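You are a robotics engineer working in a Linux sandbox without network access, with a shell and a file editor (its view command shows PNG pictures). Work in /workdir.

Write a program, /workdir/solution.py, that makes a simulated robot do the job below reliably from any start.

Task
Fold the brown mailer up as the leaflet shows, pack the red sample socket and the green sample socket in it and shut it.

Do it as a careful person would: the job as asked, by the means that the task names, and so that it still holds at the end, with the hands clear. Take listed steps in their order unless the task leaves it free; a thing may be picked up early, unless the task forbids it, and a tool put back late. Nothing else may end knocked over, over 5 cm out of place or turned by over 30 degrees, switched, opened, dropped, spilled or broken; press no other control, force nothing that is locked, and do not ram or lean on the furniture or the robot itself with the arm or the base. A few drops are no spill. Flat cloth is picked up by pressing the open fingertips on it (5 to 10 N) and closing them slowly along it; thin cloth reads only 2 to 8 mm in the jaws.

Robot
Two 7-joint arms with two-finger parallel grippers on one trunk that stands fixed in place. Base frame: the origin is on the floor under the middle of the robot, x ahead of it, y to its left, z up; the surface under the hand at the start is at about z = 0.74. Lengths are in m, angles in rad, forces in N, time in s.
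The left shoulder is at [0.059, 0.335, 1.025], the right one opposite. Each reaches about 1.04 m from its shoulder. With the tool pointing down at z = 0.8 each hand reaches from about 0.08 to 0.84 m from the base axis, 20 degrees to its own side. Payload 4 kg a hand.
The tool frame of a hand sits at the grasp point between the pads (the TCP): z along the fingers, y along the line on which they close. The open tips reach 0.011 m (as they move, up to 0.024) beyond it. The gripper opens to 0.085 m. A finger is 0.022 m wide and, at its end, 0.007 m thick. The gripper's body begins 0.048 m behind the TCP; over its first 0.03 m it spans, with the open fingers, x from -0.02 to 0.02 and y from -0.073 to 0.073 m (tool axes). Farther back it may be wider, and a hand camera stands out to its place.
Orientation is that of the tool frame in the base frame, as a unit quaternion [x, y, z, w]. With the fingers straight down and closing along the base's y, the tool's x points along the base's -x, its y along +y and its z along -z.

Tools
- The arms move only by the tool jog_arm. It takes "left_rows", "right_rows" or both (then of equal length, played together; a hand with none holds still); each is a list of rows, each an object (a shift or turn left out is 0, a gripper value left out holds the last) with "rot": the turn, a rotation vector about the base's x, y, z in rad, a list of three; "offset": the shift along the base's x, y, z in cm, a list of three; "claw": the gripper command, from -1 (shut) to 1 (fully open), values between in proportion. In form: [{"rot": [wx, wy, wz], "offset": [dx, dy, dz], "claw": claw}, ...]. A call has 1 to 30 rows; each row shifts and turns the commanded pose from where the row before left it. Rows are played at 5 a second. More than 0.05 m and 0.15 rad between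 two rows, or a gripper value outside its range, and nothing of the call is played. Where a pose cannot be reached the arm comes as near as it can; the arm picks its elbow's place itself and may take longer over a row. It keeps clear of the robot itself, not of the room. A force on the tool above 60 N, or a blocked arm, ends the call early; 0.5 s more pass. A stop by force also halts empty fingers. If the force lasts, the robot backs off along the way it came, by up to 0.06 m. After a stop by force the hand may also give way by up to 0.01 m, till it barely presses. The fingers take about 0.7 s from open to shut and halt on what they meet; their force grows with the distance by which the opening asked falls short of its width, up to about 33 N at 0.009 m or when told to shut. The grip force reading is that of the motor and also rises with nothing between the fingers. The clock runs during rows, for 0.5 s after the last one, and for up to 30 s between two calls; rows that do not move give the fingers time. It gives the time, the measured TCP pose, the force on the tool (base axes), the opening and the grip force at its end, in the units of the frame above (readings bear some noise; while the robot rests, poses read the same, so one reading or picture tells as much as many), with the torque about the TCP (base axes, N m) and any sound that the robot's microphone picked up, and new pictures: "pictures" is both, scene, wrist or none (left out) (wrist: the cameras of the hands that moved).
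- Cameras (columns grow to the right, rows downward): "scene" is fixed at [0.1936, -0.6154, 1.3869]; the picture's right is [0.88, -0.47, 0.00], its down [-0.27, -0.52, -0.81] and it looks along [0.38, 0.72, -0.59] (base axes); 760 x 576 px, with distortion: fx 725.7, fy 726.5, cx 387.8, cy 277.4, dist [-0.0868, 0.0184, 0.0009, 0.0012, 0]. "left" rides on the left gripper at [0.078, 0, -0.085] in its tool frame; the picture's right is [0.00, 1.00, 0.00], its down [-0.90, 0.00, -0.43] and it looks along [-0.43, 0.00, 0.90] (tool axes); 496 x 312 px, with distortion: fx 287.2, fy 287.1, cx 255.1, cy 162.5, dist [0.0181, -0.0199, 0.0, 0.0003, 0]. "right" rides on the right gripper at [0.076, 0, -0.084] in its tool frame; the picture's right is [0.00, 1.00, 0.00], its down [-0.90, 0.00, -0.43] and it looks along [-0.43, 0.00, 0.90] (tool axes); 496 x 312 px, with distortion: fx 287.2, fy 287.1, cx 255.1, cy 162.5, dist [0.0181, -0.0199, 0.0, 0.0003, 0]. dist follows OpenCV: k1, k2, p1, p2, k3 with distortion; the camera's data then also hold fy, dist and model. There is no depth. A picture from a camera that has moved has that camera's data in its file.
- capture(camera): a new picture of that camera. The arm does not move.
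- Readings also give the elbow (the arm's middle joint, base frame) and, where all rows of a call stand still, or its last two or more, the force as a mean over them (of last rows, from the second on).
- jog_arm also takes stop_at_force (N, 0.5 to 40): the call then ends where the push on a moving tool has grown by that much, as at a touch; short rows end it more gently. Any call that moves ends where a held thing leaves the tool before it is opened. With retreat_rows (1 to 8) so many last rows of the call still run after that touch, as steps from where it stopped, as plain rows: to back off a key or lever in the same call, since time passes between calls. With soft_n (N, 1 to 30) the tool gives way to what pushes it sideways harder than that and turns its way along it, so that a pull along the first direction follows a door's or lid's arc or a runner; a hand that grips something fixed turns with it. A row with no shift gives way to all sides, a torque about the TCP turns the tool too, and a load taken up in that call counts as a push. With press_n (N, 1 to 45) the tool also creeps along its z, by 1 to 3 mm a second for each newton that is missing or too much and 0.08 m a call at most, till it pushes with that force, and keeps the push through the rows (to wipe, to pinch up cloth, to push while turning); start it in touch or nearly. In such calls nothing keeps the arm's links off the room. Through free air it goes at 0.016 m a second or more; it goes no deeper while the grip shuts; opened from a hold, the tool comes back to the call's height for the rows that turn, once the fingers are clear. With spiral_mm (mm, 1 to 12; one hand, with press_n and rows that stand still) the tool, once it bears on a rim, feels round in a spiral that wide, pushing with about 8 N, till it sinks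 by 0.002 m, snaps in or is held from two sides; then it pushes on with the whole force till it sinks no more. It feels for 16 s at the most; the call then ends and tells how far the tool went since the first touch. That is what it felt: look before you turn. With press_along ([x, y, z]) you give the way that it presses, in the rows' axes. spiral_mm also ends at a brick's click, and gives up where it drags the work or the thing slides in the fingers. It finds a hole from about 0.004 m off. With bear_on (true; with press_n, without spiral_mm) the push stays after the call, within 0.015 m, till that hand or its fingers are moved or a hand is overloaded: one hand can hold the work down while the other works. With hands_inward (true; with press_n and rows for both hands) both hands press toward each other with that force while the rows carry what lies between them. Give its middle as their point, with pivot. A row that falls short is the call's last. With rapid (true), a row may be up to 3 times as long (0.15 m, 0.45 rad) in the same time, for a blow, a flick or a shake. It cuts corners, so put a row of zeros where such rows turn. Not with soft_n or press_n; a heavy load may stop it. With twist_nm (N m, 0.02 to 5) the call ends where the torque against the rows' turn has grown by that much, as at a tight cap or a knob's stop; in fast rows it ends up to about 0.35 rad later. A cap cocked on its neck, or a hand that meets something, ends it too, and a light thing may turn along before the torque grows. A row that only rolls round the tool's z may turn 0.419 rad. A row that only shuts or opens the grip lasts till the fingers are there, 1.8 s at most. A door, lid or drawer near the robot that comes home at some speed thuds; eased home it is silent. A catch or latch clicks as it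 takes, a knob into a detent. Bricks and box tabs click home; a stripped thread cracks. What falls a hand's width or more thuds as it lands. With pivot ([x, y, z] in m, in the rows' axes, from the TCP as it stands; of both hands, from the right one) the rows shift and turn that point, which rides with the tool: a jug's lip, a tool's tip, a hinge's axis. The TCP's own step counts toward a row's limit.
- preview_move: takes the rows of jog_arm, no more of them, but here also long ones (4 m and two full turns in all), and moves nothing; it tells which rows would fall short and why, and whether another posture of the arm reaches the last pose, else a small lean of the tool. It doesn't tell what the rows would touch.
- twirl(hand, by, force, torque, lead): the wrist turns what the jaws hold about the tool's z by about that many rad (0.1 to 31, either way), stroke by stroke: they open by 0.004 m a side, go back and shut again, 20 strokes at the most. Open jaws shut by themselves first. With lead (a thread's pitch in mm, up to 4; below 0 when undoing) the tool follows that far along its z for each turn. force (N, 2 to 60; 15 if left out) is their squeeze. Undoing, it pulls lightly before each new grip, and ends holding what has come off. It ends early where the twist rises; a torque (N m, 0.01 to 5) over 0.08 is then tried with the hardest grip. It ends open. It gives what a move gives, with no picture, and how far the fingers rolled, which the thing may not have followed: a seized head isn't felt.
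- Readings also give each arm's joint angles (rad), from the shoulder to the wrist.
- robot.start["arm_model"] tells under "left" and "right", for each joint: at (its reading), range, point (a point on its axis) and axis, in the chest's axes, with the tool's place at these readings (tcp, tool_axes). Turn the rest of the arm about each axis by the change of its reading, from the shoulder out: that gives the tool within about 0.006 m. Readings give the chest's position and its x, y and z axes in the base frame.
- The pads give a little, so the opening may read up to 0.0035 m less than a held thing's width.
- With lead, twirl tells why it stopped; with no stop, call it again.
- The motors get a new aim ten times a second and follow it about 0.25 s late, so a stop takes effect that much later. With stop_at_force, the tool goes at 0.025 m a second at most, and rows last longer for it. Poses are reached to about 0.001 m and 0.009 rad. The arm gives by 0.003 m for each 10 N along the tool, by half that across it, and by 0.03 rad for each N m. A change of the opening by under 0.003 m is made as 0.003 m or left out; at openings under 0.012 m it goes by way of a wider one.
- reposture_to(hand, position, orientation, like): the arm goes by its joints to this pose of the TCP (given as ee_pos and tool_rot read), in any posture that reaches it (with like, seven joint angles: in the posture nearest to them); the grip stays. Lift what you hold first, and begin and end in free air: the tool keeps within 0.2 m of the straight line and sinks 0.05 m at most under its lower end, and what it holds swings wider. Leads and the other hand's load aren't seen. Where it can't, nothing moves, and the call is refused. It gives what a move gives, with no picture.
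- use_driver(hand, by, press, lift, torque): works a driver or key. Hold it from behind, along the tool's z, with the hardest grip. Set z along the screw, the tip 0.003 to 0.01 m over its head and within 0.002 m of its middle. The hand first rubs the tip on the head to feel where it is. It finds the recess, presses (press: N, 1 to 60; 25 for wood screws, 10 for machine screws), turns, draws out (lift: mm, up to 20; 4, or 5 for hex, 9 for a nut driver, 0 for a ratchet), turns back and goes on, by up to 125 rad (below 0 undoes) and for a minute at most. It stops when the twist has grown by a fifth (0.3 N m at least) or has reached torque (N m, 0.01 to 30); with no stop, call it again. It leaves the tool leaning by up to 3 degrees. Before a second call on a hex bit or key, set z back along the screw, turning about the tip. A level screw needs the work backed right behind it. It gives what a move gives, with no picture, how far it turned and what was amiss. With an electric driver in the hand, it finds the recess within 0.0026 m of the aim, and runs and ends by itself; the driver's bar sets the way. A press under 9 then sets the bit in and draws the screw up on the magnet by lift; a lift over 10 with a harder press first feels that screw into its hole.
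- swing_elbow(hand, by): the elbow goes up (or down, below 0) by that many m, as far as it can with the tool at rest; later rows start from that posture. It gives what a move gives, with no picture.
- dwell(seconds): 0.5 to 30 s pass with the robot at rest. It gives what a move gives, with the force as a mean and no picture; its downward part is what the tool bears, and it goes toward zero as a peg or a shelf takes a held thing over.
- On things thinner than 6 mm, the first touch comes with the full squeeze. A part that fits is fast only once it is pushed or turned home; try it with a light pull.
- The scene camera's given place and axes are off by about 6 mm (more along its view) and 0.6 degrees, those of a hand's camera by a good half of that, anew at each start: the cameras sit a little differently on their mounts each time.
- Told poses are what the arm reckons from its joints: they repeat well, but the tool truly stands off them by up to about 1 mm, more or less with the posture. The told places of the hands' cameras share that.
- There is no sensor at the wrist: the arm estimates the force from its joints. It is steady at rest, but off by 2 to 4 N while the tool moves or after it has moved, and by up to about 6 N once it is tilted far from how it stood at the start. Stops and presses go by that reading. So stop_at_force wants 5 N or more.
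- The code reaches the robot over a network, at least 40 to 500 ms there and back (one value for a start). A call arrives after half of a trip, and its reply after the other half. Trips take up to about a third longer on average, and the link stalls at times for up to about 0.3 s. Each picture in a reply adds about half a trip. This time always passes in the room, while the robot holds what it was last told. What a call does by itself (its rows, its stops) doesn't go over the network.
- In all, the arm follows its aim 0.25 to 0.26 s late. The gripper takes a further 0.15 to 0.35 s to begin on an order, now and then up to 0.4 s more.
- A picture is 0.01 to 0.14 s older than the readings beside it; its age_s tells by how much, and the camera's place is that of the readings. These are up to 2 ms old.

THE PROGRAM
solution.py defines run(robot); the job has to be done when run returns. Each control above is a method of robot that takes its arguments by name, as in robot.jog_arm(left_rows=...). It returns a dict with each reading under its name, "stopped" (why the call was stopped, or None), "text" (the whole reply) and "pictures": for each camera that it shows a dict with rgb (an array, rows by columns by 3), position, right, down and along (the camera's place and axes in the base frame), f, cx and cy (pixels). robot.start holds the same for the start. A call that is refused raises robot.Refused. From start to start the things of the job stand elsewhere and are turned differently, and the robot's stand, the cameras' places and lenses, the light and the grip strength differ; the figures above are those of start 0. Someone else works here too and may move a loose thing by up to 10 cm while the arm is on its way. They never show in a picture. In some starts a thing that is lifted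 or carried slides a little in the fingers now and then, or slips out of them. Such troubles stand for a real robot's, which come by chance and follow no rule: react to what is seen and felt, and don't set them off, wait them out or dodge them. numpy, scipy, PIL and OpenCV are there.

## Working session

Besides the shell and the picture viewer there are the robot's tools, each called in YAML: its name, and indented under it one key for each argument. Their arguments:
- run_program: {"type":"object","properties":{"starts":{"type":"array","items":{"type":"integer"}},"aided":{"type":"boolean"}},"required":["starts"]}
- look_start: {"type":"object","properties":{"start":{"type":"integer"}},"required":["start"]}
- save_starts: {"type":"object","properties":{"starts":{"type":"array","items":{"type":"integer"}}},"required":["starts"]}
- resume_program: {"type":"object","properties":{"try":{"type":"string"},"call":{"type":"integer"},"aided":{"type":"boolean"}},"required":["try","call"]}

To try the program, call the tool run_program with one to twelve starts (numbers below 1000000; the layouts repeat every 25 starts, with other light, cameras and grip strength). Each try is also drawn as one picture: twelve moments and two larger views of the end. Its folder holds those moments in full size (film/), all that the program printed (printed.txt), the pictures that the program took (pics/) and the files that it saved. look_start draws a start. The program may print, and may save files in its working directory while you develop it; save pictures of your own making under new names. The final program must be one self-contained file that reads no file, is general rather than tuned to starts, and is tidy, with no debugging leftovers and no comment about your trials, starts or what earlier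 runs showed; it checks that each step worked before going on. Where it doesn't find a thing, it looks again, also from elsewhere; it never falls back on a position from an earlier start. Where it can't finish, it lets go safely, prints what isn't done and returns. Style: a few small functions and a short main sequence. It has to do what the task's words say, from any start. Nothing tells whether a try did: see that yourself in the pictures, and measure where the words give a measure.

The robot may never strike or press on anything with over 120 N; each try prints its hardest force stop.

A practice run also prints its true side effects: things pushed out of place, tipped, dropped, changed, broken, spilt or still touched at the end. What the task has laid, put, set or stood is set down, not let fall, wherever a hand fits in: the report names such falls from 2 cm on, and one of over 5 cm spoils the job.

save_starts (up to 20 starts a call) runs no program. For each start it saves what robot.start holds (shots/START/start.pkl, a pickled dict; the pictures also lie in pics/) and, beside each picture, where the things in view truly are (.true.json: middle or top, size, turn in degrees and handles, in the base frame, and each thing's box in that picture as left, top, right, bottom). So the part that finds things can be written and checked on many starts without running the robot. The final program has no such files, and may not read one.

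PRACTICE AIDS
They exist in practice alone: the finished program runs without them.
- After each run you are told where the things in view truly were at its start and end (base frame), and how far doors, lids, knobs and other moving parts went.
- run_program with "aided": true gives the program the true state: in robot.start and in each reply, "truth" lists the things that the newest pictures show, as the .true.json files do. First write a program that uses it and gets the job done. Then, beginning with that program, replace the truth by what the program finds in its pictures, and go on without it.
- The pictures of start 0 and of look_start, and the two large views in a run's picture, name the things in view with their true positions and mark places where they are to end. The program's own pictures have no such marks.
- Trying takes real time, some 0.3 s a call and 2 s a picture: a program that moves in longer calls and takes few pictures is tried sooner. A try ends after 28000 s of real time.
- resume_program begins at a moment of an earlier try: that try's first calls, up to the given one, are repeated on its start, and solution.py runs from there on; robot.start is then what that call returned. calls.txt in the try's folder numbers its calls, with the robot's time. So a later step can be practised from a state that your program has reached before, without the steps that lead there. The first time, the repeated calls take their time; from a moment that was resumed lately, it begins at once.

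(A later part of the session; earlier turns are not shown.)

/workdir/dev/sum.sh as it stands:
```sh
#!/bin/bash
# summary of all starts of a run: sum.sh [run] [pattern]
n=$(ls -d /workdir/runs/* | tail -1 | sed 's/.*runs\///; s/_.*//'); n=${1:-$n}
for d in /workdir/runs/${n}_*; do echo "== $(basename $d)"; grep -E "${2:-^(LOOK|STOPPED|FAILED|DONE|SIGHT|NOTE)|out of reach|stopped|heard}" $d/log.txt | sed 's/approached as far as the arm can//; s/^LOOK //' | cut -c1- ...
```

run_program:
  starts: [128,139,143,148,136,129,147,138]
  aided: true

```text
start 128: the program ran to its end; ended at 709 s after 239 calls; force stops 0; side effects: none; picture: runs/039_start128/film.png
truly, at the start (base frame, m): brown mailer middle [0.367, 0.206, 0.741], turned -68.0 degrees; red sample socket middle [0.581, 0.404, 0.768], turned 105.0 degrees; brown mailer inside top [0.371, 0.207, 0.743], turned -68.0 degrees; green sample socket middle [0.469, -0.099, 0.768], turned -55.0 degrees; socket lid middle [0.473, -0.097, 0.794], turned to -0.0 degrees (shut 0.0, open 115.0); brown mailer right inner wall middle [0.444, 0.018, 0.741], turned to -0.0 degrees (shut 90.0, open 0.0); brown mailer right wall top middle [0.43, 0.052, 0.741], turned to -0.0 degrees (shut 90.0, open 0.0); brown mailer right front ear middle [0.33, 0.067, 0.741], turned to -0.0 degrees (shut 90.0, open 0.0); socket lid middle [0.577, 0.403, 0.794], turned to -0.0 degrees (shut 0.0, open 115.0); brown mailer right outer wall middle [0.416, 0.087, 0.741], turned to 0.0 degrees (shut 90.0, open 0.0); brown mailer right back ear middle [0.491, 0.134, 0.741], turned to 0.0 degrees (shut 90.0, open 0.0); brown mailer left lid wing middle [0.488, 0.372, 0.741], turned to 0.0 degrees (shut 90.0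, open 0.0); brown mailer front wall middle [0.285, 0.172, 0.741], turned to 0.0 degrees (shut 90.0, open 0.0); yellow plug middle [0.394, 0.492, 0.746], turned 90.0 degrees; brown mailer left back ear middle [0.404, 0.344, 0.741], turned to 0.0 degrees (shut 90.0, open 0.0); caged glass middle [0.413, -0.245, 0.794], turned 0.0 degrees
truly, at the end (base frame, m): brown mailer middle [0.455, 0.211, 0.741], turned -81.0 degrees; red sample socket middle [0.581, 0.407, 0.768], turned 106.0 degrees; brown mailer inside top [0.459, 0.211, 0.743], turned -81.0 degrees; green sample socket middle [0.469, -0.099, 0.768], turned -55.0 degrees; brown mailer right lid wing middle [0.594, 0.124, 0.84], turned to 1.0 degrees (shut 90.0, open 0.0); brown mailer left lid wing middle [0.56, 0.336, 0.84], turned to 0.0 degrees (shut 90.0, open 0.0); brown mailer left front ear middle [0.389, 0.292, 0.782], turned to 87.4 degrees (shut 90.0, open 0.0); brown mailer right front ear middle [0.417, 0.103, 0.781], turned to 64.5 degrees (shut 90.0, open 0.0); brown mailer left back ear middle [0.493, 0.314, 0.782], turned to 75.4 degrees (shut 90.0, open 0.0); brown mailer right back ear middle [0.545, 0.11, 0.768], turned to -1.3 degrees (shut 90.0, open 0.0); brown mailer tuck flap middle [0.625, 0.238, 0.908], turned to 0.9 degrees (shut 90.0, open 0.0); socket lid middle [0.473, -0.097, 0.794], turned to -0.0 degrees (shut 0.0, open 115.0); brown mailer left wall top middle [0.429, 0.374, 0.742], turned to -0.7 degrees (shut 90.0, open 0.0); brown mailer lid middle [0.578, 0.23, 0.84], turned to -0.7 degrees (shut 90.0, open 0.0); brown mailer right wall top middle [0.481, 0.047, 0.742], turned to -0.1 degrees (shut 90.0, open 0.0); brown mailer left outer wall middle [0.434, 0.337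, 0.742], turned to 0.1 degrees (shut 90.0, open 0.0)
truly, parts that move: socket lid turns from 0 (shut) to 115 (open) degrees: -0 at the start, -0 to -0 on the way, -0 at the end; brown mailer right inner wall turns from 90 (shut) to 0 (open) degrees: -0 at the start, -0 to -0 on the way, -0 at the end; brown mailer right wall top turns from 90 (shut) to 0 (open) degrees: -0 at the start, -0.1 to -0 on the way, -0.1 at the end; brown mailer right front ear turns from 90 (shut) to 0 (open) degrees: -0 at the start, -2.2 to 138.9 on the way, 64.5 at the end; socket lid turns from 0 (shut) to 115 (open) degrees: -0 at the start, -0 to -0 on the way, -0 at the end; brown mailer right outer wall turns from 90 (shut) to 0 (open) degrees: 0 at the start, 0 to 0.2 on the way, 0.1 at the end; brown mailer right back ear turns from 90 (shut) to 0 (open) degrees: 0 at the start, -1.3 to 0 on the way, -1.3 at the end; brown mailer left lid wing turns from 90 (shut) to 0 (open) degrees: 0 at the start, 0 to 0 on the way, 0 at the end

start 139: the program ran to its end; ended at 650 s after 266 calls; force stops 3, the hardest at 72 N; side effects: none; picture: runs/039_start139/film.png
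truly, at the start (base frame, m): brown mailer middle [0.432, 0.062, 0.741], turned -118.0 degrees; red sample socket middle [0.755, 0.141, 0.768], turned 104.0 degrees; brown mailer inside top [0.435, 0.06, 0.743], turned -118.0 degrees; green sample socket middle [0.616, -0.241, 0.768], turned -99.0 degrees; brown mailer left wall top middle [0.511, 0.208, 0.741], turned to 0.0 degrees (shut 90.0, open 0.0); brown mailer left outer wall middle [0.493, 0.175, 0.741], turned to -0.0 degrees (shut 90.0, open 0.0); brown mailer left inner wall middle [0.528, 0.241, 0.741], turned to 0.0 degrees (shut 90.0, open 0.0); brown mailer left back ear middle [0.562, 0.121, 0.741], turned to 0.0 degrees (shut 90.0, open 0.0); brown mailer left front ear middle [0.409, 0.204, 0.741], turned to -0.0 degrees (shut 90.0, open 0.0); yellow plug middle [0.494, 0.342, 0.746], turned 90.0 degrees; green plug middle [0.442, 0.342, 0.746], turned 90.0 degrees; brown mailer back wall middle [0.51, 0.02, 0.741], turned to -0.0 degrees (shut 90.0, open 0.0); brown mailer left lid wing middle [0.637, 0.073, 0.741], turned to 0.0 degrees (shut 90.0, open 0.0); brown mailer front wall middle [0.354, 0.104, 0.741], turned to 0.0 degrees (shut 90.0, open 0.0); brown mailer right back ear middle [0.454, -0.079, 0.741], turned to 0.0 degrees (shut 90.0, open 0.0); red plug middle [0.39, 0.342, 0.746], turned 90.0 degrees
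truly, at the end (base frame, m): brown mailer middle [0.439, -0.017, 0.741], turned -93.0 degrees; red sample socket middle [0.755, 0.141, 0.768], turned 104.0 degrees; brown mailer inside top [0.443, -0.017, 0.743], turned -93.0 degrees; green sample socket middle [0.616, -0.241, 0.768], turned -99.0 degrees; brown mailer right lid wing middle [0.521, -0.128, 0.858], turned to -0.2 degrees (shut 90.0, open 0.0); brown mailer left lid wing middle [0.529, 0.086, 0.859], turned to 3.8 degrees (shut 90.0, open 0.0); brown mailer left inner wall middle [0.444, 0.093, 0.822], turned to 64.2 degrees (shut 90.0, open 0.0); brown mailer tuck flap middle [0.549, -0.022, 0.938], turned to 0.8 degrees (shut 90.0, open 0.0); brown mailer left wall top middle [0.445, 0.12, 0.798], turned to 29.0 degrees (shut 90.0, open 0.0); brown mailer right inner wall middle [0.431, -0.207, 0.793], turned to 8.2 degrees (shut 90.0, open 0.0); brown mailer lid middle [0.526, -0.021, 0.859], turned to -1.6 degrees (shut 90.0, open 0.0); brown mailer right front ear middle [0.396, -0.109, 0.779], turned to 81.2 degrees (shut 90.0, open 0.0); brown mailer right wall top middle [0.432, -0.176, 0.771], turned to 3.3 degrees (shut 90.0, open 0.0); brown mailer right back ear middle [0.475, -0.113, 0.78], turned to 80.4 degrees (shut 90.0, open 0.0); brown mailer left front ear middle [0.405, 0.078, 0.779], turned to 82.1 degrees (shut 90.0, open 0.0); brown mailer left outer wall middle [0.444, 0.098, 0.768], turned to 50.8 degrees (shut 90.0, open 0.0)
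truly, parts that move: brown mailer left wall top turns from 90 (shut) to 0 (open) degrees: 0 at the start, -2.7 to 97.8 on the way, 29 at the end; brown mailer left outer wall turns from 90 (shut) to 0 (open) degrees: -0 at the start, -0.1 to 93.2 on the way, 50.8 at the end; brown mailer left inner wall turns from 90 (shut) to 0 (open) degrees: 0 at the start, -0.1 to 110.8 on the way, 64.2 at the end; brown mailer left back ear turns from 90 (shut) to 0 (open) degrees: 0 at the start, -1.3 to 150.9 on the way, 86.5 at the end; brown mailer left front ear turns from 90 (shut) to 0 (open) degrees: -0 at the start, -0 to 141.2 on the way, 82.1 at the end; brown mailer back wall turns from 90 (shut) to 0 (open) degrees: -0 at the start, -0 to 88.2 on the way, 75.2 at the end; brown mailer left lid wing turns from 90 (shut) to 0 (open) degrees: 0 at the start, 0 to 3.8 on the way, 3.8 at the end; brown mailer front wall turns from 90 (shut) to 0 (open) degrees: 0 at the start, 0 to 131.7 on the way, 76.3 at the end
A step broke off: stopped in row 9 (left hand): the force on the tool passed its limit at 67 N (the readings are from after the stop); the commanded pose is now the measured one
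A step broke off: stopped in row 10 (left hand): the force on the tool passed its limit at 72 N (the readings are from after the stop); the commanded pose is now the measured one
A step broke off: stopped in row 9 (left hand): the force on the tool passed its limit at 69 N (the readings are from after the stop); the commanded pose is now the measured one

start 143: the program ran to its end; ended at 639 s after 223 calls; force stops 1, the hardest at 60 N; side effects: none; picture: runs/039_start143/film.png
truly, at the start (base frame, m): brown mailer middle [0.303, 0.088, 0.741], turned -101.0 degrees; red sample socket middle [0.468, 0.349, 0.768], turned 77.0 degrees; brown mailer inside top [0.307, 0.087, 0.743], turned -101.0 degrees; green sample socket middle [0.575, -0.112, 0.768], turned -12.0 degrees; caged glass middle [0.413, -0.245, 0.794], turned 0.0 degrees; lantern leaflet middle [0.677, -0.41, 0.873], turned -90.0 degrees; socket lid middle [0.464, 0.35, 0.794], turned to -0.0 degrees (shut 0.0, open 115.0); socket lid middle [0.576, -0.108, 0.794], turned to -0.0 degrees (shut 0.0, open 115.0); thumb nut middle [0.263, -0.285, 0.747], turned -90.0 degrees; yellow plug middle [0.394, 0.492, 0.746], turned 90.0 degrees; thumb nut middle [0.263, -0.225, 0.747], turned -90.0 degrees; scrap tray middle [0.378, -0.58, 0.757], turned -90.0 degrees; green plug middle [0.342, 0.492, 0.746], turned 90.0 degrees; brown mailer right lid wing middle [0.453, -0.052, 0.741], turned to 0.0 degrees (shut 90.0, open 0.0); wiring chart middle [0.757, 0.685, 0.933], turned -90.0 degrees; brown mailer left inner wall middle [0.343, 0.287, 0.741], turned to 0.0 degrees (shut 90.0, open 0.0)
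truly, at the end (base frame, m): brown mailer middle [0.369, 0.085, 0.741], turned -89.0 degrees; red sample socket middle [0.468, 0.349, 0.768], turned 77.0 degrees; brown mailer inside top [0.373, 0.085, 0.743], turned -89.0 degrees; green sample socket middle [0.575, -0.112, 0.768], turned -12.0 degrees; brown mailer left lid wing middle [0.475, 0.191, 0.85], turned to 24.4 degrees (shut 90.0, open 0.0); brown mailer right lid wing middle [0.486, -0.022, 0.845], turned to 0.1 degrees (shut 90.0, open 0.0); brown mailer left front ear middle [0.326, 0.176, 0.781], turned to 86.8 degrees (shut 90.0, open 0.0); brown mailer left back ear middle [0.421, 0.182, 0.782], turned to 74.0 degrees (shut 90.0, open 0.0); brown mailer right front ear middle [0.328, -0.009, 0.78], turned to 81.2 degrees (shut 90.0, open 0.0); brown mailer tuck flap middle [0.523, 0.086, 0.92], turned to 1.1 degrees (shut 90.0, open 0.0); brown mailer lid middle [0.485, 0.086, 0.846], turned to 6.0 degrees (shut 90.0, open 0.0); brown mailer right back ear middle [0.443, -0.028, 0.769], turned to -0.8 degrees (shut 90.0, open 0.0); socket lid middle [0.464, 0.35, 0.794], turned to -0.0 degrees (shut 0.0, open 115.0); brown mailer left wall top middle [0.368, 0.251, 0.742], turned to -0.1 degrees (shut 90.0, open 0.0); brown mailer left outer wall middle [0.368, 0.213, 0.742], turned to 0.1 degrees (shut 90.0, open 0.0); brown mailer right wall top middle [0.371, -0.081, 0.742], turned to -0.6 degrees (shut 90.0, open 0.0)
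truly, parts that move: socket lid turns from 0 (shut) to 115 (open) degrees: -0 at the start, -0 to -0 on the way, -0 at the end; socket lid turns from 0 (shut) to 115 (open) degrees: -0 at the start, -0 to -0 on the way, -0 at the end; brown mailer right lid wing turns from 90 (shut) to 0 (open) degrees: 0 at the start, 0 to 0.2 on the way, 0.1 at the end; brown mailer left inner wall turns from 90 (shut) to 0 (open) degrees: 0 at the start, -0.1 to 0 on the way, -0.1 at the end; brown mailer left back ear turns from 90 (shut) to 0 (open) degrees: 0 at the start, -1 to 132.4 on the way, 74 at the end; brown mailer left lid wing turns from 90 (shut) to 0 (open) degrees: 0 at the start, 0 to 48.4 on the way, 24.4 at the end; brown mailer left outer wall turns from 90 (shut) to 0 (open) degrees: -0 at the start, -0 to 0.7 on the way, 0.1 at the end; brown mailer left wall top turns from 90 (shut) to 0 (open) degrees: 0 at the start, -0.2 to 0 on the way, -0.1 at the end
A step broke off: stopped in row 5 (left hand): the force on the tool passed its limit at 60 N (the readings are from after the stop); the commanded pose is now the measured one

start 148: the program ran to its end; ended at 711 s after 278 calls; force stops 2, the hardest at 60 N; side effects: none; picture: runs/039_start148/film.png
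truly, at the start (base frame, m): brown mailer middle [0.493, -0.079, 0.741], turned -75.0 degrees; red sample socket middle [0.642, 0.229, 0.768], turned 16.0 degrees; brown mailer inside top [0.497, -0.078, 0.743], turned -75.0 degrees; green sample socket middle [0.714, -0.227, 0.768], turned -117.0 degrees; brown mailer right outer wall middle [0.528, -0.202, 0.741], turned to -0.0 degrees (shut 90.0, open 0.0); brown mailer right wall top middle [0.538, -0.239, 0.741], turned to 0.0 degrees (shut 90.0, open 0.0); brown mailer right front ear middle [0.44, -0.212, 0.741], turned to -0.0 degrees (shut 90.0, open 0.0); brown mailer right inner wall middle [0.548, -0.275, 0.741], turned to 0.0 degrees (shut 90.0, open 0.0); caged glass middle [0.563, -0.395, 0.794], turned 0.0 degrees; brown mailer right back ear middle [0.608, -0.165, 0.741], turned to 0.0 degrees (shut 90.0, open 0.0); socket lid middle [0.717, -0.229, 0.794], turned to -0.0 degrees (shut 0.0, open 115.0); brown mailer front wall middle [0.408, -0.102, 0.741], turned to 0.0 degrees (shut 90.0, open 0.0); thumb nut middle [0.413, -0.375, 0.747], turned -90.0 degrees; brown mailer back wall middle [0.579, -0.055, 0.741], turned to -0.0 degrees (shut 90.0, open 0.0); thumb nut middle [0.413, -0.435, 0.747], turned -90.0 degrees; brown mailer right lid wing middle [0.691, -0.136, 0.741], turned to 0.0 degrees (shut 90.0, open 0.0)
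truly, at the end (base frame, m): brown mailer middle [0.504, -0.158, 0.741], turned -83.0 degrees; red sample socket middle [0.642, 0.229, 0.768], turned 16.0 degrees; brown mailer inside top [0.508, -0.157, 0.743], turned -83.0 degrees; green sample socket middle [0.714, -0.227, 0.768], turned -117.0 degrees; brown mailer right lid wing middle [0.604, -0.255, 0.858], turned to -1.2 degrees (shut 90.0, open 0.0); brown mailer tuck flap middle [0.614, -0.145, 0.938], turned to 0.8 degrees (shut 90.0, open 0.0); brown mailer left lid wing middle [0.578, -0.041, 0.858], turned to 1.0 degrees (shut 90.0, open 0.0); brown mailer left inner wall middle [0.49, -0.037, 0.822], turned to 70.0 degrees (shut 90.0, open 0.0); brown mailer right inner wall middle [0.525, -0.338, 0.806], turned to 7.3 degrees (shut 90.0, open 0.0); brown mailer left wall top middle [0.488, -0.016, 0.794], turned to 16.7 degrees (shut 90.0, open 0.0); brown mailer lid middle [0.591, -0.148, 0.858], turned to -0.8 degrees (shut 90.0, open 0.0); brown mailer right wall top middle [0.522, -0.311, 0.781], turned to 1.8 degrees (shut 90.0, open 0.0); brown mailer right front ear middle [0.478, -0.255, 0.779], turned to 80.8 degrees (shut 90.0, open 0.0); brown mailer right back ear middle [0.556, -0.251, 0.779], turned to 69.5 degrees (shut 90.0, open 0.0); brown mailer right outer wall middle [0.518, -0.279, 0.761], turned to 33.3 degrees (shut 90.0, open 0.0); brown mailer left front ear middle [0.457, -0.073, 0.779], turned to 89.8 degrees (shut 90.0, open 0.0)
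truly, parts that move: brown mailer right outer wall turns from 90 (shut) to 0 (open) degrees: -0 at the start, -0.1 to 75.3 on the way, 33.3 at the end; brown mailer right wall top turns from 90 (shut) to 0 (open) degrees: 0 at the start, -0.7 to 15.5 on the way, 1.8 at the end; brown mailer right front ear turns from 90 (shut) to 0 (open) degrees: -0 at the start, -0.2 to 139.4 on the way, 80.8 at the end; brown mailer right inner wall turns from 90 (shut) to 0 (open) degrees: 0 at the start, -0.1 to 23.3 on the way, 7.3 at the end; brown mailer right back ear turns from 90 (shut) to 0 (open) degrees: 0 at the start, -1.2 to 146.7 on the way, 69.5 at the end; socket lid turns from 0 (shut) to 115 (open) degrees: -0 at the start, -0 to -0 on the way, -0 at the end; brown mailer front wall turns from 90 (shut) to 0 (open) degrees: 0 at the start, 0 to 134.2 on the way, 78 at the end; brown mailer back wall turns from 90 (shut) to 0 (open) degrees: -0 at the start, -0 to 87.2 on the way, 74.5 at the end
A step broke off: stopped in row 10 (left hand): the force on the tool passed its limit at 60 N (the readings are from after the stop); the commanded pose is now the measured one
A step broke off: stopped in row 10 (left hand): the force on the tool passed its limit at 60 N (the readings are from after the stop); the commanded pose is now the measured one

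start 136: the program ran to its end; ended at 839 s after 350 calls; force stops 0; side effects: none; picture: runs/039_start136/film.png
truly, at the start (base frame, m): brown mailer middle [0.325, 0.025, 0.741], turned -79.0 degrees; red sample socket middle [0.602, 0.233, 0.768], turned 128.0 degrees; brown mailer inside top [0.329, 0.026, 0.743], turned -79.0 degrees; green sample socket middle [0.528, -0.239, 0.768], turned 135.0 degrees; socket lid middle [0.599, 0.23, 0.794], turned to -0.0 degrees (shut 0.0, open 115.0); brown mailer left lid wing middle [0.476, 0.165, 0.741], turned to 0.0 degrees (shut 90.0, open 0.0); yellow plug middle [0.394, 0.342, 0.746], turned 90.0 degrees; brown mailer left back ear middle [0.389, 0.154, 0.741], turned to 0.0 degrees (shut 90.0, open 0.0); socket lid middle [0.525, -0.242, 0.794], turned to -0.0 degrees (shut 0.0, open 115.0); green plug middle [0.342, 0.342, 0.746], turned 90.0 degrees; brown mailer lid middle [0.497, 0.059, 0.741], turned to -0.0 degrees (shut 90.0, open 0.0); brown mailer tuck flap middle [0.579, 0.075, 0.741], turned to -0.0 degrees (shut 90.0, open 0.0); brown mailer right back ear middle [0.433, -0.07, 0.741], turned to 0.0 degrees (shut 90.0, open 0.0); brown mailer right inner wall middle [0.365, -0.174, 0.741], turned to 0.0 degrees (shut 90.0, open 0.0); brown mailer right wall top middle [0.357, -0.138, 0.741], turned to 0.0 degrees (shut 90.0, open 0.0); brown mailer left inner wall middle [0.286, 0.224, 0.741], turned to 0.0 degrees (shut 90.0, open 0.0)
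truly, at the end (base frame, m): brown mailer middle [0.328, 0.1, 0.795], turned -88.0 degrees; red sample socket middle [0.602, 0.233, 0.768], turned 128.0 degrees; brown mailer inside top [0.33, 0.1, 0.792], turned -88.0 degrees; green sample socket middle [0.528, -0.239, 0.768], turned 135.0 degrees; brown mailer left front ear middle [0.359, 0.191, 0.828], turned to 89.5 degrees (shut 90.0, open 0.0); brown mailer right front ear middle [0.364, 0.009, 0.828], turned to 84.9 degrees (shut 90.0, open 0.0); brown mailer right inner wall middle [0.427, -0.032, 0.798], turned to 6.6 degrees (shut 90.0, open 0.0); brown mailer right wall top middle [0.39, -0.034, 0.797], turned to 33.8 degrees (shut 90.0, open 0.0); brown mailer front wall middle [0.361, 0.101, 0.852], turned to 87.9 degrees (shut 90.0, open 0.0); brown mailer left wall top middle [0.396, 0.192, 0.797], turned to 78.5 degrees (shut 90.0, open 0.0); brown mailer left outer wall middle [0.361, 0.194, 0.796], turned to 89.7 degrees (shut 90.0, open 0.0); brown mailer left inner wall middle [0.363, 0.187, 0.796], turned to 100.8 degrees (shut 90.0, open 0.0); brown mailer right outer wall middle [0.359, -0.014, 0.796], turned to 52.3 degrees (shut 90.0, open 0.0); brown mailer right back ear middle [0.365, 0.009, 0.765], turned to 85.4 degrees (shut 90.0, open 0.0); brown mailer right lid wing middle [0.454, -0.005, 0.742], turned to 0.0 degrees (shut 90.0, open 0.0); brown mailer left lid wing middle [0.448, 0.21, 0.742], turned to 0.7 degrees (shut 90.0, open 0.0)
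truly, parts that move: socket lid turns from 0 (shut) to 115 (open) degrees: -0 at the start, -0 to -0 on the way, -0 at the end; brown mailer left lid wing turns from 90 (shut) to 0 (open) degrees: 0 at the start, 0 to 6.4 on the way, 0.7 at the end; brown mailer left back ear turns from 90 (shut) to 0 (open) degrees: 0 at the start, -1.4 to 143.3 on the way, 89.5 at the end; socket lid turns from 0 (shut) to 115 (open) degrees: -0 at the start, -0 to -0 on the way, -0 at the end; brown mailer lid turns from 90 (shut) to 0 (open) degrees: -0 at the start, -1.9 to 18.7 on the way, 0.8 at the end; brown mailer tuck flap turns from 90 (shut) to 0 (open) degrees: -0 at the start, -0.1 to 2.3 on the way, 0.8 at the end; brown mailer right back ear turns from 90 (shut) to 0 (open) degrees: 0 at the start, -1.5 to 148.1 on the way, 85.4 at the end; brown mailer right inner wall turns from 90 (shut) to 0 (open) degrees: 0 at the start, 0 to 20.8 on the way, 6.6 at the end

start 129: the program ran to its end; ended at 112 s after 45 calls; force stops 0; side effects: none; picture: runs/039_start129/film.png
truly, at the start (base frame, m): brown mailer middle [0.327, 0.096, 0.741], turned -94.0 degrees; red sample socket middle [0.451, 0.312, 0.768], turned 171.0 degrees; brown mailer inside top [0.331, 0.096, 0.743], turned -94.0 degrees; green sample socket middle [0.465, -0.138, 0.768], turned 105.0 degrees; socket lid middle [0.461, -0.139, 0.794], turned to -0.0 degrees (shut 0.0, open 115.0); socket lid middle [0.45, 0.308, 0.794], turned to -0.0 degrees (shut 0.0, open 115.0); yellow plug middle [0.394, 0.442, 0.746], turned 90.0 degrees; brown mailer right lid wing middle [0.494, -0.023, 0.741], turned to 0.0 degrees (shut 90.0, open 0.0); brown mailer right back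 ear middle [0.406, -0.023, 0.741], turned to 0.0 degrees (shut 90.0, open 0.0); green plug middle [0.342, 0.442, 0.746], turned 90.0 degrees; brown mailer right wall top middle [0.316, -0.069, 0.741], turned to 0.0 degrees (shut 90.0, open 0.0); caged glass middle [0.413, -0.295, 0.794], turned 0.0 degrees; brown mailer right inner wall middle [0.313, -0.106, 0.741], turned to 0.0 degrees (shut 90.0, open 0.0); brown mailer right outer wall middle [0.318, -0.032, 0.741], turned to -0.0 degrees (shut 90.0, open 0.0); red plug middle [0.29, 0.442, 0.746], turned 90.0 degrees; brown mailer left inner wall middle [0.341, 0.299, 0.741], turned to 0.0 degrees (shut 90.0, open 0.0)
truly, at the end (base frame, m): brown mailer middle [0.328, 0.096, 0.742], turned -92.0 degrees; red sample socket middle [0.451, 0.312, 0.768], turned 171.0 degrees; brown mailer inside top [0.332, 0.096, 0.744], turned -92.0 degrees; green sample socket middle [0.465, -0.138, 0.768], turned 105.0 degrees; brown mailer right front ear middle [0.263, -0.016, 0.775], turned to -1.2 degrees (shut 90.0, open 0.0); brown mailer front wall middle [0.268, 0.098, 0.776], turned to 78.4 degrees (shut 90.0, open 0.0); brown mailer right outer wall middle [0.323, -0.032, 0.742], turned to 0.0 degrees (shut 90.0, open 0.0); brown mailer right wall top middle [0.322, -0.07, 0.742], turned to -0.0 degrees (shut 90.0, open 0.0); brown mailer right back ear middle [0.411, -0.021, 0.742], turned to 0.1 degrees (shut 90.0, open 0.0); brown mailer right inner wall middle [0.32, -0.107, 0.742], turned to -0.0 degrees (shut 90.0, open 0.0); brown mailer back wall middle [0.417, 0.092, 0.742], turned to 0.7 degrees (shut 90.0, open 0.0); socket lid middle [0.45, 0.308, 0.794], turned to -0.0 degrees (shut 0.0, open 115.0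); brown mailer left lid wing middle [0.507, 0.196, 0.744], turned to 0.6 degrees (shut 90.0, open 0.0); brown mailer left front ear middle [0.272, 0.212, 0.775], turned to -1.2 degrees (shut 90.0, open 0.0); brown mailer left back ear middle [0.419, 0.206, 0.742], turned to 0.1 degrees (shut 90.0, open 0.0); brown mailer left outer wall middle [0.333, 0.224, 0.742], turned to 0.1 degrees (shut 90.0, open 0.0)
truly, parts that move: socket lid turns from 0 (shut) to 115 (open) degrees: -0 at the start, -0 to -0 on the way, -0 at the end; socket lid turns from 0 (shut) to 115 (open) degrees: -0 at the start, -0 to -0 on the way, -0 at the end; brown mailer right lid wing turns from 90 (shut) to 0 (open) degrees: 0 at the start, 0 to 0 on the way, -0 at the end; brown mailer right back ear turns from 90 (shut) to 0 (open) degrees: 0 at the start, 0 to 0.1 on the way, 0.1 at the end; brown mailer right wall top turns from 90 (shut) to 0 (open) degrees: 0 at the start, 0 to 0 on the way, -0 at the end; brown mailer right inner wall turns from 90 (shut) to 0 (open) degrees: 0 at the start, 0 to 0 on the way, -0 at the end; brown mailer right outer wall turns from 90 (shut) to 0 (open) degrees: -0 at the start, -0 to 0.2 on the way, 0 at the end; brown mailer left inner wall turns from 90 (shut) to 0 (open) degrees: 0 at the start, 0 to 0 on the way, -0 at the end
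A step broke off: a hand cannot reach its place

start 147: the program ran to its end; ended at 329 s after 133 calls; force stops 0; side effects: none; picture: runs/039_start147/film.png
truly, at the start (base frame, m): brown mailer middle [0.336, 0.031, 0.741], turned -106.0 degrees; red sample socket middle [0.576, 0.287, 0.768], turned 107.0 degrees; brown mailer inside top [0.34, 0.029, 0.743], turned -106.0 degrees; green sample socket middle [0.57, -0.228, 0.768], turned 159.0 degrees; socket lid middle [0.568, -0.231, 0.794], turned to -0.0 degrees (shut 0.0, open 115.0); socket lid middle [0.572, 0.286, 0.794], turned to -0.0 degrees (shut 0.0, open 115.0); brown mailer right lid wing middle [0.474, -0.122, 0.741], turned to 0.0 degrees (shut 90.0, open 0.0); caged glass middle [0.413, -0.345, 0.794], turned 0.0 degrees; brown mailer left inner wall middle [0.394, 0.225, 0.741], turned to 0.0 degrees (shut 90.0, open 0.0); yellow plug middle [0.394, 0.392, 0.746], turned 90.0 degrees; brown mailer left wall top middle [0.383, 0.19, 0.741], turned to 0.0 degrees (shut 90.0, open 0.0); brown mailer right back ear middle [0.388, -0.103, 0.741], turned to 0.0 degrees (shut 90.0, open 0.0); green plug middle [0.342, 0.392, 0.746], turned 90.0 degrees; brown mailer tuck flap middle [0.584, -0.043, 0.741], turned to -0.0 degrees (shut 90.0, open 0.0); brown mailer lid middle [0.505, -0.019, 0.741], turned to -0.0 degrees (shut 90.0, open 0.0); brown mailer left outer wall middle [0.373, 0.153, 0.741], turned to -0.0 degrees (shut 90.0, open 0.0)
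truly, at the end (base frame, m): brown mailer middle [0.418, 0.029, 0.741], turned -93.0 degrees; red sample socket middle [0.576, 0.287, 0.768], turned 107.0 degrees; brown mailer inside top [0.422, 0.029, 0.743], turned -93.0 degrees; green sample socket middle [0.57, -0.228, 0.768], turned 159.0 degrees; brown mailer right lid wing middle [0.489, -0.082, 0.86], turned to 1.3 degrees (shut 90.0, open 0.0); brown mailer left lid wing middle [0.502, 0.132, 0.86], turned to -0.0 degrees (shut 90.0, open 0.0); brown mailer tuck flap middle [0.503, 0.024, 0.943], turned to 1.4 degrees (shut 90.0, open 0.0); brown mailer lid middle [0.496, 0.025, 0.86], turned to 10.4 degrees (shut 90.0, open 0.0); brown mailer left front ear middle [0.384, 0.125, 0.779], turned to 79.8 degrees (shut 90.0, open 0.0); brown mailer left back ear middle [0.463, 0.118, 0.78], turned to 85.8 degrees (shut 90.0, open 0.0); brown mailer right front ear middle [0.349, -0.081, 0.774], turned to -0.8 degrees (shut 90.0, open 0.0); brown mailer right back ear middle [0.474, -0.088, 0.773], turned to -0.3 degrees (shut 90.0, open 0.0); brown mailer left wall top middle [0.427, 0.195, 0.742], turned to -0.5 degrees (shut 90.0, open 0.0); brown mailer right wall top middle [0.408, -0.136, 0.742], turned to -0.0 degrees (shut 90.0, open 0.0); brown mailer left outer wall middle [0.425, 0.157, 0.742], turned to 0.2 degrees (shut 90.0, open 0.0); brown mailer right outer wall middle [0.41, -0.099, 0.742], turned to 0.1 degrees (shut 90.0, open 0.0)
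truly, parts that move: socket lid turns from 0 (shut) to 115 (open) degrees: -0 at the start, -0 to -0 on the way, -0 at the end; socket lid turns from 0 (shut) to 115 (open) degrees: -0 at the start, -0 to -0 on the way, -0 at the end; brown mailer right lid wing turns from 90 (shut) to 0 (open) degrees: 0 at the start, 0 to 8.8 on the way, 1.3 at the end; brown mailer left inner wall turns from 90 (shut) to 0 (open) degrees: 0 at the start, 0 to 0.6 on the way, 0.5 at the end; brown mailer left wall top turns from 90 (shut) to 0 (open) degrees: 0 at the start, -0.6 to 0 on the way, -0.5 at the end; brown mailer right back ear turns from 90 (shut) to 0 (open) degrees: 0 at the start, -0.3 to 0.1 on the way, -0.3 at the end; brown mailer tuck flap turns from 90 (shut) to 0 (open) degrees: -0 at the start, -0 to 1.6 on the way, 1.4 at the end; brown mailer lid turns from 90 (shut) to 0 (open) degrees: -0 at the start, -0 to 28.5 on the way, 10.4 at the end
A step broke off: a hand cannot reach its place
A step broke off: a hand cannot reach its place
A step broke off: a hand cannot reach its place
A step broke off: a hand cannot reach its place

start 138: the program ran to its end; ended at 636 s after 254 calls; force stops 2, the hardest at 63 N; side effects: none; picture: runs/039_start138/film.png
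truly, at the start (base frame, m): brown mailer middle [0.484, -0.017, 0.741], turned -120.0 degrees; red sample socket middle [0.67, 0.194, 0.768], turned -81.0 degrees; brown mailer inside top [0.488, -0.019, 0.743], turned -120.0 degrees; green sample socket middle [0.593, -0.279, 0.768], turned 131.0 degrees; brown mailer left front ear middle [0.466, 0.126, 0.741], turned to -0.0 degrees (shut 90.0, open 0.0); brown mailer right inner wall middle [0.383, -0.192, 0.741], turned to 0.0 degrees (shut 90.0, open 0.0); brown mailer right wall top middle [0.401, -0.16, 0.741], turned to 0.0 degrees (shut 90.0, open 0.0); socket lid middle [0.589, -0.282, 0.794], turned to -0.0 degrees (shut 0.0, open 115.0); brown mailer right outer wall middle [0.42, -0.127, 0.741], turned to -0.0 degrees (shut 90.0, open 0.0); brown mailer front wall middle [0.408, 0.027, 0.741], turned to 0.0 degrees (shut 90.0, open 0.0); brown mailer right back ear middle [0.503, -0.159, 0.741], turned to 0.0 degrees (shut 90.0, open 0.0); brown mailer left outer wall middle [0.548, 0.094, 0.741], turned to -0.0 degrees (shut 90.0, open 0.0); brown mailer left wall top middle [0.567, 0.127, 0.741], turned to 0.0 degrees (shut 90.0, open 0.0); brown mailer left inner wall middle [0.586, 0.159, 0.741], turned to 0.0 degrees (shut 90.0, open 0.0); brown mailer right front ear middle [0.352, -0.072, 0.741], turned to -0.0 degrees (shut 90.0, open 0.0); caged glass middle [0.513, -0.395, 0.794], turned 0.0 degrees
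truly, at the end (base frame, m): brown mailer middle [0.487, -0.073, 0.741], turned -94.0 degrees; red sample socket middle [0.67, 0.194, 0.768], turned -81.0 degrees; brown mailer inside top [0.491, -0.073, 0.743], turned -94.0 degrees; green sample socket middle [0.593, -0.279, 0.768], turned 131.0 degrees; brown mailer right lid wing middle [0.584, -0.187, 0.852], turned to -1.3 degrees (shut 90.0, open 0.0); brown mailer left inner wall middle [0.495, 0.037, 0.821], turned to 66.9 degrees (shut 90.0, open 0.0); brown mailer tuck flap middle [0.626, -0.082, 0.928], turned to 0.7 degrees (shut 90.0, open 0.0); brown mailer left lid wing middle [0.598, 0.027, 0.852], turned to -0.0 degrees (shut 90.0, open 0.0); brown mailer left wall top middle [0.497, 0.064, 0.799], turned to 26.7 degrees (shut 90.0, open 0.0); brown mailer right inner wall middle [0.475, -0.256, 0.803], turned to 7.9 degrees (shut 90.0, open 0.0); brown mailer lid middle [0.591, -0.08, 0.852], turned to -0.6 degrees (shut 90.0, open 0.0); brown mailer right front ear middle [0.443, -0.165, 0.779], turned to 77.6 degrees (shut 90.0, open 0.0); brown mailer right wall top middle [0.477, -0.227, 0.78], turned to 0.6 degrees (shut 90.0, open 0.0); brown mailer right back ear middle [0.528, -0.175, 0.781], turned to 66.0 degrees (shut 90.0, open 0.0); brown mailer right outer wall middle [0.479, -0.195, 0.76], turned to 31.7 degrees (shut 90.0, open 0.0); brown mailer left outer wall middle [0.495, 0.042, 0.769], turned to 51.1 degrees (shut 90.0, open 0.0)
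truly, parts that move: brown mailer left front ear turns from 90 (shut) to 0 (open) degrees: -0 at the start, -0.1 to 146 on the way, 85 at the end; brown mailer right inner wall turns from 90 (shut) to 0 (open) degrees: 0 at the start, 0 to 24.1 on the way, 7.9 at the end; brown mailer right wall top turns from 90 (shut) to 0 (open) degrees: 0 at the start, -0.1 to 13.5 on the way, 0.6 at the end; socket lid turns from 0 (shut) to 115 (open) degrees: -0 at the start, -0 to -0 on the way, -0 at the end; brown mailer right outer wall turns from 90 (shut) to 0 (open) degrees: -0 at the start, -0.1 to 77.3 on the way, 31.7 at the end; brown mailer front wall turns from 90 (shut) to 0 (open) degrees: 0 at the start, 0 to 133.8 on the way, 77.7 at the end; brown mailer right back ear turns from 90 (shut) to 0 (open) degrees: 0 at the start, -0.3 to 140.9 on the way, 66 at the end; brown mailer left outer wall turns from 90 (shut) to 0 (open) degrees: -0 at the start, -0 to 93 on the way, 51.1 at the end
A step broke off: stopped in row 9 (left hand): the force on the tool passed its limit at 63 N (the readings are from after the stop); the commanded pose is now the measured one
A step broke off: stopped in row 10 (left hand): the force on the tool passed its limit at 62 N (the readings are from after the stop); the commanded pose is now the measured one
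```

```bash
cd /workdir
dev/sum.sh 039 '^(LOOK|FAILED|DONE)|out of reach' 150 | sed 's/ e([^)]*)//; s/^#[0-9]* //' | cut -c1-130 | paste -sd'|' | sed 's/|==/\n==/g; s/wall//g; s/ing_//g'
```

```text
== 039_start128|flat (367,206,23)|front R (370,206,23) front=79/78|raise_back R NOT (370,206,23) back=1/?|raise_back R (369,205,22) back=41/?|crease_back R (369,205,22) mis0.006 back=76/?|slide_box R (450,205,11) mis0.010|ears L NOT (451,206,11) mis0.012 Lfe=91/88 Lbe=62/64|ears L NOT (452,206,11) mis0.012 Lfe=90/88 Lbe=62/64|ears L NOT (452,207,11) mis0.012 Lfe=90/88 Lbe=65/66|ears L (452,207,11) mis0.012 Lfe=91/88 Lbe=74/76|ears R NOT (454,211,10) mis0.013 Rfe=81/81 Rbe=-0/-1|ears R NOT (454,211,10) mis0.013 Rfe=67/68 Rbe=0/-1|ears R NOT (455,211,10) mis0.013 Rfe=64/64 Rbe=0/-1|ears R NOT (456,211,9) mis0.013 Rfe=63/64 Rbe=-0/-1|FAILED four tries did not do it
== 039_start129|flat (327,96,-4)|front R (329,95,-3) front=79/78|_back_wa t=103 l(209,102,63) F(3,1,-2) j47,175 M(-1,1,1|1,0) back=16 Lwing=4 lid=14 left hand out of reach, : row 9 (row 9: joint | t=112 l(192,148,177) F(2,1,-2) j64,176 o28.0 r(-24,71,105) F(2,-1,1) j43,85 M(-1,1,2|1,1) left hand out of reach, : row 2 (row 2:|FAILED a hand cannot reach its place
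== 039_start136|flat (326,26,11)|front R (329,26,12) front=79/78|raise_back L (329,26,12) back=41/?|crease_back L (329,26,12) mis0.004 back=76/?|slide_box R (421,26,0) mis0.006|ears L (421,26,0) mis0.006 Lfe=81/82 Lbe=83/84|ears R (423,26,1) mis0.007 Rfe=79/81 Rbe=80/82|raise R NOT (423,25,1) mis0.007 flap=-6/1 Router=2/?|raise R NOT (424,25,1) mis0.008 flap=-7/1 Router=2/?|raise R (424,24,1) mis0.008 flap=-8/1 Router=38/36|raise L (425,25,1) mis0.008 flap=-9/1 Louter=38/? Ltop=8/1|lock_first L (434,22,5) mis0.008|lock_second R NOT (425,50,8) mis0.012 Linner=88/96 Router=52/? Rtop=37/32 Rinner=-0/7|lock_second R NOT (422,67,12) mis0.011 Linner=88/98 Router=52/? Rtop=39/33 Rinner=-0/7|lock_second R NOT (413,94,8) mis0.014 Linner=88/99 Router=52/50 Rtop=25/34 Rinner=15/7|lock_second R NOT (387,99,9) mis0.110 front=74/88 back=-23/? Lfe=67/90 Lbe=27/90 Lwing=110/1 Ltop=-4/78 Linner=37/101 Rfe=34/8|FAILED four tries did not do it
== 039_start138|flat (485,-17,-30)|front R (488,-19,-28) front=78/77|raise_back R (488,-20,-29) mis0.006 back=41/?|crease_back R (488,-20,-29) back=76/?|slide_box R (486,-18,-7)|ears L (487,-19,-7) Lfe=87/85 Lbe=85/82|ears R (488,-19,-8) Rfe=83/86 Rbe=82/82|raise R (489,-19,-8) Router=39/39|raise L (489,-19,-8) Louter=39/?|lock_first L NOT (490,-27,-6) front=78/? back=74/? Louter=50/? Ltop=41/36 Linner=9/12|lock_first L NOT (494,-23,-5) front=78/? back=72/? Lfe=92/85 Lbe=91/82 Louter=51/? Ltop=55/40 Linner=68/59|lock_first L NOT (492,-33,-4) front=78/? back=56/? Lfe=97/85 Lbe=95/92 Louter=47/47 Ltop=59/40 Linner=56/67 Rfe=76/69 Rbe=74/6|lock_first L NOT (488,-73,-4) mis0.008 front=78/? back=58/? lid=11/-1 flap=-9/1 Lbe=95/? Louter=50/51 Ltop=48/27 Linner=84/67 |FAILED four tries did not do it
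== 039_start139|flat (432,63,-29)|front R NOT (434,61,-27) front=2/?|front R (437,60,-26) front=76/76|raise_back R (437,60,-26) back=42/?|crease_back R (437,59,-26) back=76/?|slide_box R (433,60,-2)|ears L (433,61,-2) Lfe=82/82 Lbe=85/86|ears R (434,61,-2) Rfe=83/86 Rbe=80/81|raise R (434,61,-3) Router=40/38 Rinner=2/9|raise L (435,61,-3) Louter=39/? Linner=2/10|lock_first L NOT (437,64,-3) front=77/? back=70/? lid=7/-2 Lfe=96/82 Louter=52/50 Ltop=46/48 Linner=58/60|lock_first L NOT (436,29,-3) mis0.009 front=77/? back=70/? lid=8/-1 Lfe=92/82 Lbe=95/? Louter=51/? Ltop=40/32 Linner=86/60|lock_first L NOT (437,-3,-3) mis0.010 front=75/? back=68/? lid=9/-2 flap=-7/1 Lfe=92/82 Lbe=95/? Louter=51/? Ltop=36/29 Linner|lock_first L NOT (440,-16,-3) mis0.009 front=77/? back=69/? lid=8/-2 flap=-9/1 Lfe=90/82 Louter=52/51 Ltop=31/29 Linner=88/64|FAILED four tries did not do it
== 039_start143|flat (304,87,-11)|nudge L (327,86,-11)|front R NOT (333,85,-9) front=-0/?|front R (336,84,-8) front=79/79|raise_back L (336,85,-8) back=41/?|crease_back L (335,85,-8) back=76/?|slide_box R (362,86,5)|ears L (369,86,2) mis0.004 Lfe=89/87 Lbe=73/74|ears R NOT (369,85,1) mis0.004 Rfe=86/81 Rbe=0/-1|ears R NOT (370,85,1) Rfe=84/81 Rbe=0/-1|ears R NOT (370,85,1) mis0.004 Rfe=84/81 Rbe=0/-1|ears R NOT (371,84,1) mis0.005 Rfe=84/81 Rbe=0/-1|FAILED four tries did not do it
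== 039_start147|flat (337,31,-17)|front R (340,29,-15) front=79/78|raise_back R (340,29,-16) mis0.004 back=40/?|crease_back R (339,29,-16) back=75/?|slide_box R (418,30,-3) mis0.006|ears L (418,30,-3) Lfe=79/80 Lbe=85/86|ears t=261 r(-11,180,225) F(2,1,-0) j58,175 o33.5 M(-0,-1,1|0,0) right hand out of reach, : row 3 (row 3: joint 3, 7 at its end (1|ears R NOT (418,30,-3) Rfe=-1/-1 Rbe=-1/0|ears t=278 r(-5,206,204) F(3,2,0) j56,175 o3.6 M(-0,-1,1|0,0) right hand out of reach, : row 22 (row 22: joint 3, 7 at its end (1 |ears R NOT (418,30,-3) Rfe=-1/-1 Rbe=-1/0|ears t=297 r(-6,206,204) F(3,1,-0) j56,175 o4.0 M(-0,-1,1|0,0) right hand out of reach, : row 22 (row 22: joint 1, 3, 7 at its end|ears R NOT (418,30,-3) Rfe=-1/-1 Rbe=-1/0|ears t=317 r(-5,205,204) F(2,1,1) j56,176 o4.0 M(-0,-1,1|0,0) right hand out of reach, : row 22 (row 22: joint 1, 3, 7 at its end |ears R NOT (418,30,-3) Rfe=-1/-1 Rbe=-1/0|FAILED four tries did not do it
== 039_start148|flat (495,-80,16)|front L NOT (498,-78,14) front=-0/?|front L (501,-77,13) front=78/78|raise_back L (501,-76,14) mis0.004 back=41/?|crease_back L (501,-76,14) back=76/?|slide_box L (500,-77,1)|ears L (501,-78,1) mis0.005 Lfe=86/84 Lbe=84/82|ears R (502,-78,1) mis0.004 Rfe=82/81 Rbe=88/86|raise R (502,-78,1) Router=39/38|raise L (503,-78,1) Louter=39/?|lock_first L NOT (499,-78,3) front=78/? back=73/? Lfe=90/83 Louter=41/? Ltop=13/37 Linner=80/57|lock_first L NOT (495,-90,6) mis0.008 front=78/? back=56/? Louter=32/? Ltop=2/24 Linner=91/70 Rfe=80/66 Rbe=82/69|lock_first L NOT (503,-130,7) front=78/? back=65/? Lfe=94/89 Louter=41/? Ltop=34/18 Linner=56/70 Rinner=-0/7|lock_first L NOT (506,-159,7) front=78/? back=74/? Lfe=94/90 Louter=44/? Ltop=32/17 Linner=56/70 Rinner=-0/7|FAILED four tries did not do it
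```

```bash
cd /workdir; cat > dev/seg.sh <<'E'
#!/bin/bash
# seg.sh RUN_startS FROM TO [width]: log lines of calls FROM..TO
awk -v a=$2 -v b=$3 '/^#[0-9]+/{n=substr($1,2)+0} /^LOOK #/{n=substr($2,2)+0} n>=a && n<=b' /workdir/runs/$1/log.txt | grep -v '^  ' | sed 's/ t=[0-9]*//; s/ M(-\?[0-2],-\?[0-2],[12]|-\?[01],0)//; s/the force on the tool passed its limit at//; s/(the readings are.*//; s/(the held thing.*//' | cut -c1-${4:-170}
E
chmod +x dev/seg.sh; for r in 138 139 148 136; do grep -E "^LOOK.*(raise L|lock_)" runs/039_start$r/log.txt | cut -d' ' -f2,3 | paste -sd' '; done; echo; sed -n '/LOOK raiseleft/,/LOOK lockL/p' runs/037_start8/log.txt | sed 's/ t=[0-9]*//; s/ M(-\?[0-2],-\?[0-2],[12]|-\?[01],0)//' | cut -c1-170; n=$(grep -E "^LOOK.*raise L" runs/039_start138/log.txt | cut -d' ' -f2 | tr -d '#'); dev/seg.sh 039_start138 $n $((n+32))
```

```text
#147 raise #167 lock_first #202 lock_first #235 lock_first #254 lock_first
#172 raise #208 lock_first #228 lock_first #247 lock_first #266 lock_first
#169 raise #206 lock_first #240 lock_first #259 lock_first #278 lock_first
#203 raise #231 lock_first #260 lock_second #290 lock_second #320 lock_second #350 lock_second

LOOK raiseleft [513.  11. 740.] 1.0 Lbe=87 Lfe=82 Linner=9 lid=4 Rbe=84 Rfe=84 Rinner=10
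UNSEEN left outer wall
#130  r(-4,38,4) F(-8,3,27) j35,-107 
#132 side_wal l(-9,119,92) F(-1,2,1) j38,141 Lfe=87 Linner=19 Louter=83 Lwalltop=7 
#133 side_wal l(-10,72,60) F(-2,0,2) j35,130 Lbe=100 Lfe=100 Linner=33 Louter=92 Lwalltop=54 
#134 wait 
#135 first_si l(-9,76,68) F(-2,2,2) j32,137 Lbe=89 Lfe=89 Linner=25 Louter=89 Lwalltop=47 
#136 e_walls r(1,90,70) F(-0,-2,9) j48,-115 
#137 e_walls r(1,90,66) F(-1,0,9) j48,-115 
#138 _side_wa l(-8,80,18) F(0,1,2) j54,113 front=89 Linner=60 Lwalltop=96 
#139 _side_wa l(-9,91,20) F(2,-1,-1) j54,114 o9.2 Linner=110 Lwalltop=70 
#140 _side_wa l(-3,89,91) F(-1,0,1) j63,119 Linner=103 Lwalltop=76 
#141 _side_wa l(-2,88,71) F(-4,2,19) j60,118 Linner=92 Lwalltop=88 heard: click, click
#142 wait 
#143 _side_wa l(-2,90,121) F(-1,1,-0) j66,121 lid=-1 
#144 first_si r(-1,90,121) F(1,-0,1) j56,-115 M(-1,-4,6|1,5) lid=1 Router=36 
#145  l(-10,160,231) F(-1,0,-0) j75,118 r(-11,158,232) F(0,-2,0) j70,-38 M(-2,-5,1|1,0) 
#148  l(-4,165,231) F(-1,1,1) j68,-36 r(-11,153,230) F(-0,-0,1) j77,116 
LOOK lockL [511.   6. 740.] 2.0 Lfe=90 Linner=91 Louter=90 Lwalltop=88 Rbe=84 Rfe=84 Rinner=10
LOOK #147 raise L (489,-19,-8) e(0,-1,0.3) Louter=39/?
#149  r(-7,38,5) F(-8,5,34) j28,-136 Louter=39 
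#151 side_wal l(-10,118,94) F(-1,-0,1) j49,140 Lbe=88 Lfe=88 Linner=13 Louter=86 Lwalltop=5 
#152 side_wal l(-10,71,62) F(-1,-2,4) j45,129 Lbe=102 Lfe=102 Linner=26 Louter=93 Lwalltop=58 
#153 wait 
#154 first_si l(-10,75,72) F(0,-1,1) j43,136 back=70 Lbe=94 Lfe=94 Linner=18 Louter=91 Lwalltop=47 
#155 e_walls r(-3,90,68) F(-1,-0,12) j44,-140 o87.7 Lfe=90 
#156 e_walls r(-5,90,63) F(-3,-1,8) j45,-139 o63.6 Lbe=90 
#157 _side_wa l(-9,69,67) F(0,1,4) j55,120 o49.9 M(-0,-3,1|1,0) Linner=23 Lwalltop=68 Rfe=89 stopped in row 9 (left hand):  63 N 
STOPPED lock_first L stopped in row 9 (left hand):  63 N 
#158 grip66 l(-8,74,71) F(1,1,1) j55,120 M(1,-5,1|1,0) Linner=20 Lwalltop=63 
#159 grip78 r(-6,90,72) F(-0,0,-1) j46,-138 M(1,-5,1|1,0) Rfe=86 
#160 off l(-8,100,178) F(1,-1,1) j68,127 M(2,-8,1|1,0) back=75 Linner=12 Lwalltop=36 
#161 off r(-4,89,181) F(-1,-0,-1) j61,-135 M(2,-8,1|1,0) Lbe=83 Lfe=85 
#162  l(-9,151,248) F(-0,-1,-0) j72,124 r(-11,149,248) F(-0,-2,-0) j56,-36 M(2,-8,1|1,0) 
#165  l(-9,150,249) F(2,-1,1) j65,-19 r(-10,149,248) F(-0,1,-1) j70,97 M(2,-8,1|1,0) 
LOOK #167 lock_first L NOT (490,-27,-6) e(0,-0,0.7) front=78/? back=74/? Louter=50/? Lwalltop=41/36 Linner=9/12
#169  r(-3,39,5) F(-8,6,34) j29,-131 Louter=50 
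#171 side_wal l(-9,120,91) F(1,-1,1) j45,139 Louter=69 Lwalltop=41 
#172 side_wal l(-9,72,58) F(1,-0,1) j42,128 Lbe=88 Lfe=88 Linner=24 Louter=86 Lwalltop=70 
#173 wait 
#174 first_si l(-10,77,68) F(-0,-2,2) j39,135 Linner=19 Lwalltop=58 
#175 e_walls r(3,91,69) F(-2,1,12) j44,-136 o88.1 Louter=84 
#176 e_walls r(1,91,65) F(-1,2,12) j44,-136 Rwing=-2 
#177 _side_wa l(-8,81,17) F(2,-1,1) j59,112 front=91 Linner=84 Louter=88 Lwalltop=74 Rbe=85 Rfe=88 
#178 _side_wa l(-9,91,20) F(1,-4,0) j59,114 o9.4 M(1,1,3|-1,1) Linner=111 Lwalltop=69 
#179 grip28 l(-9,92,20) F(1,-1,1) j59,114 M(1,1,2|0,1) Linner=103 
```

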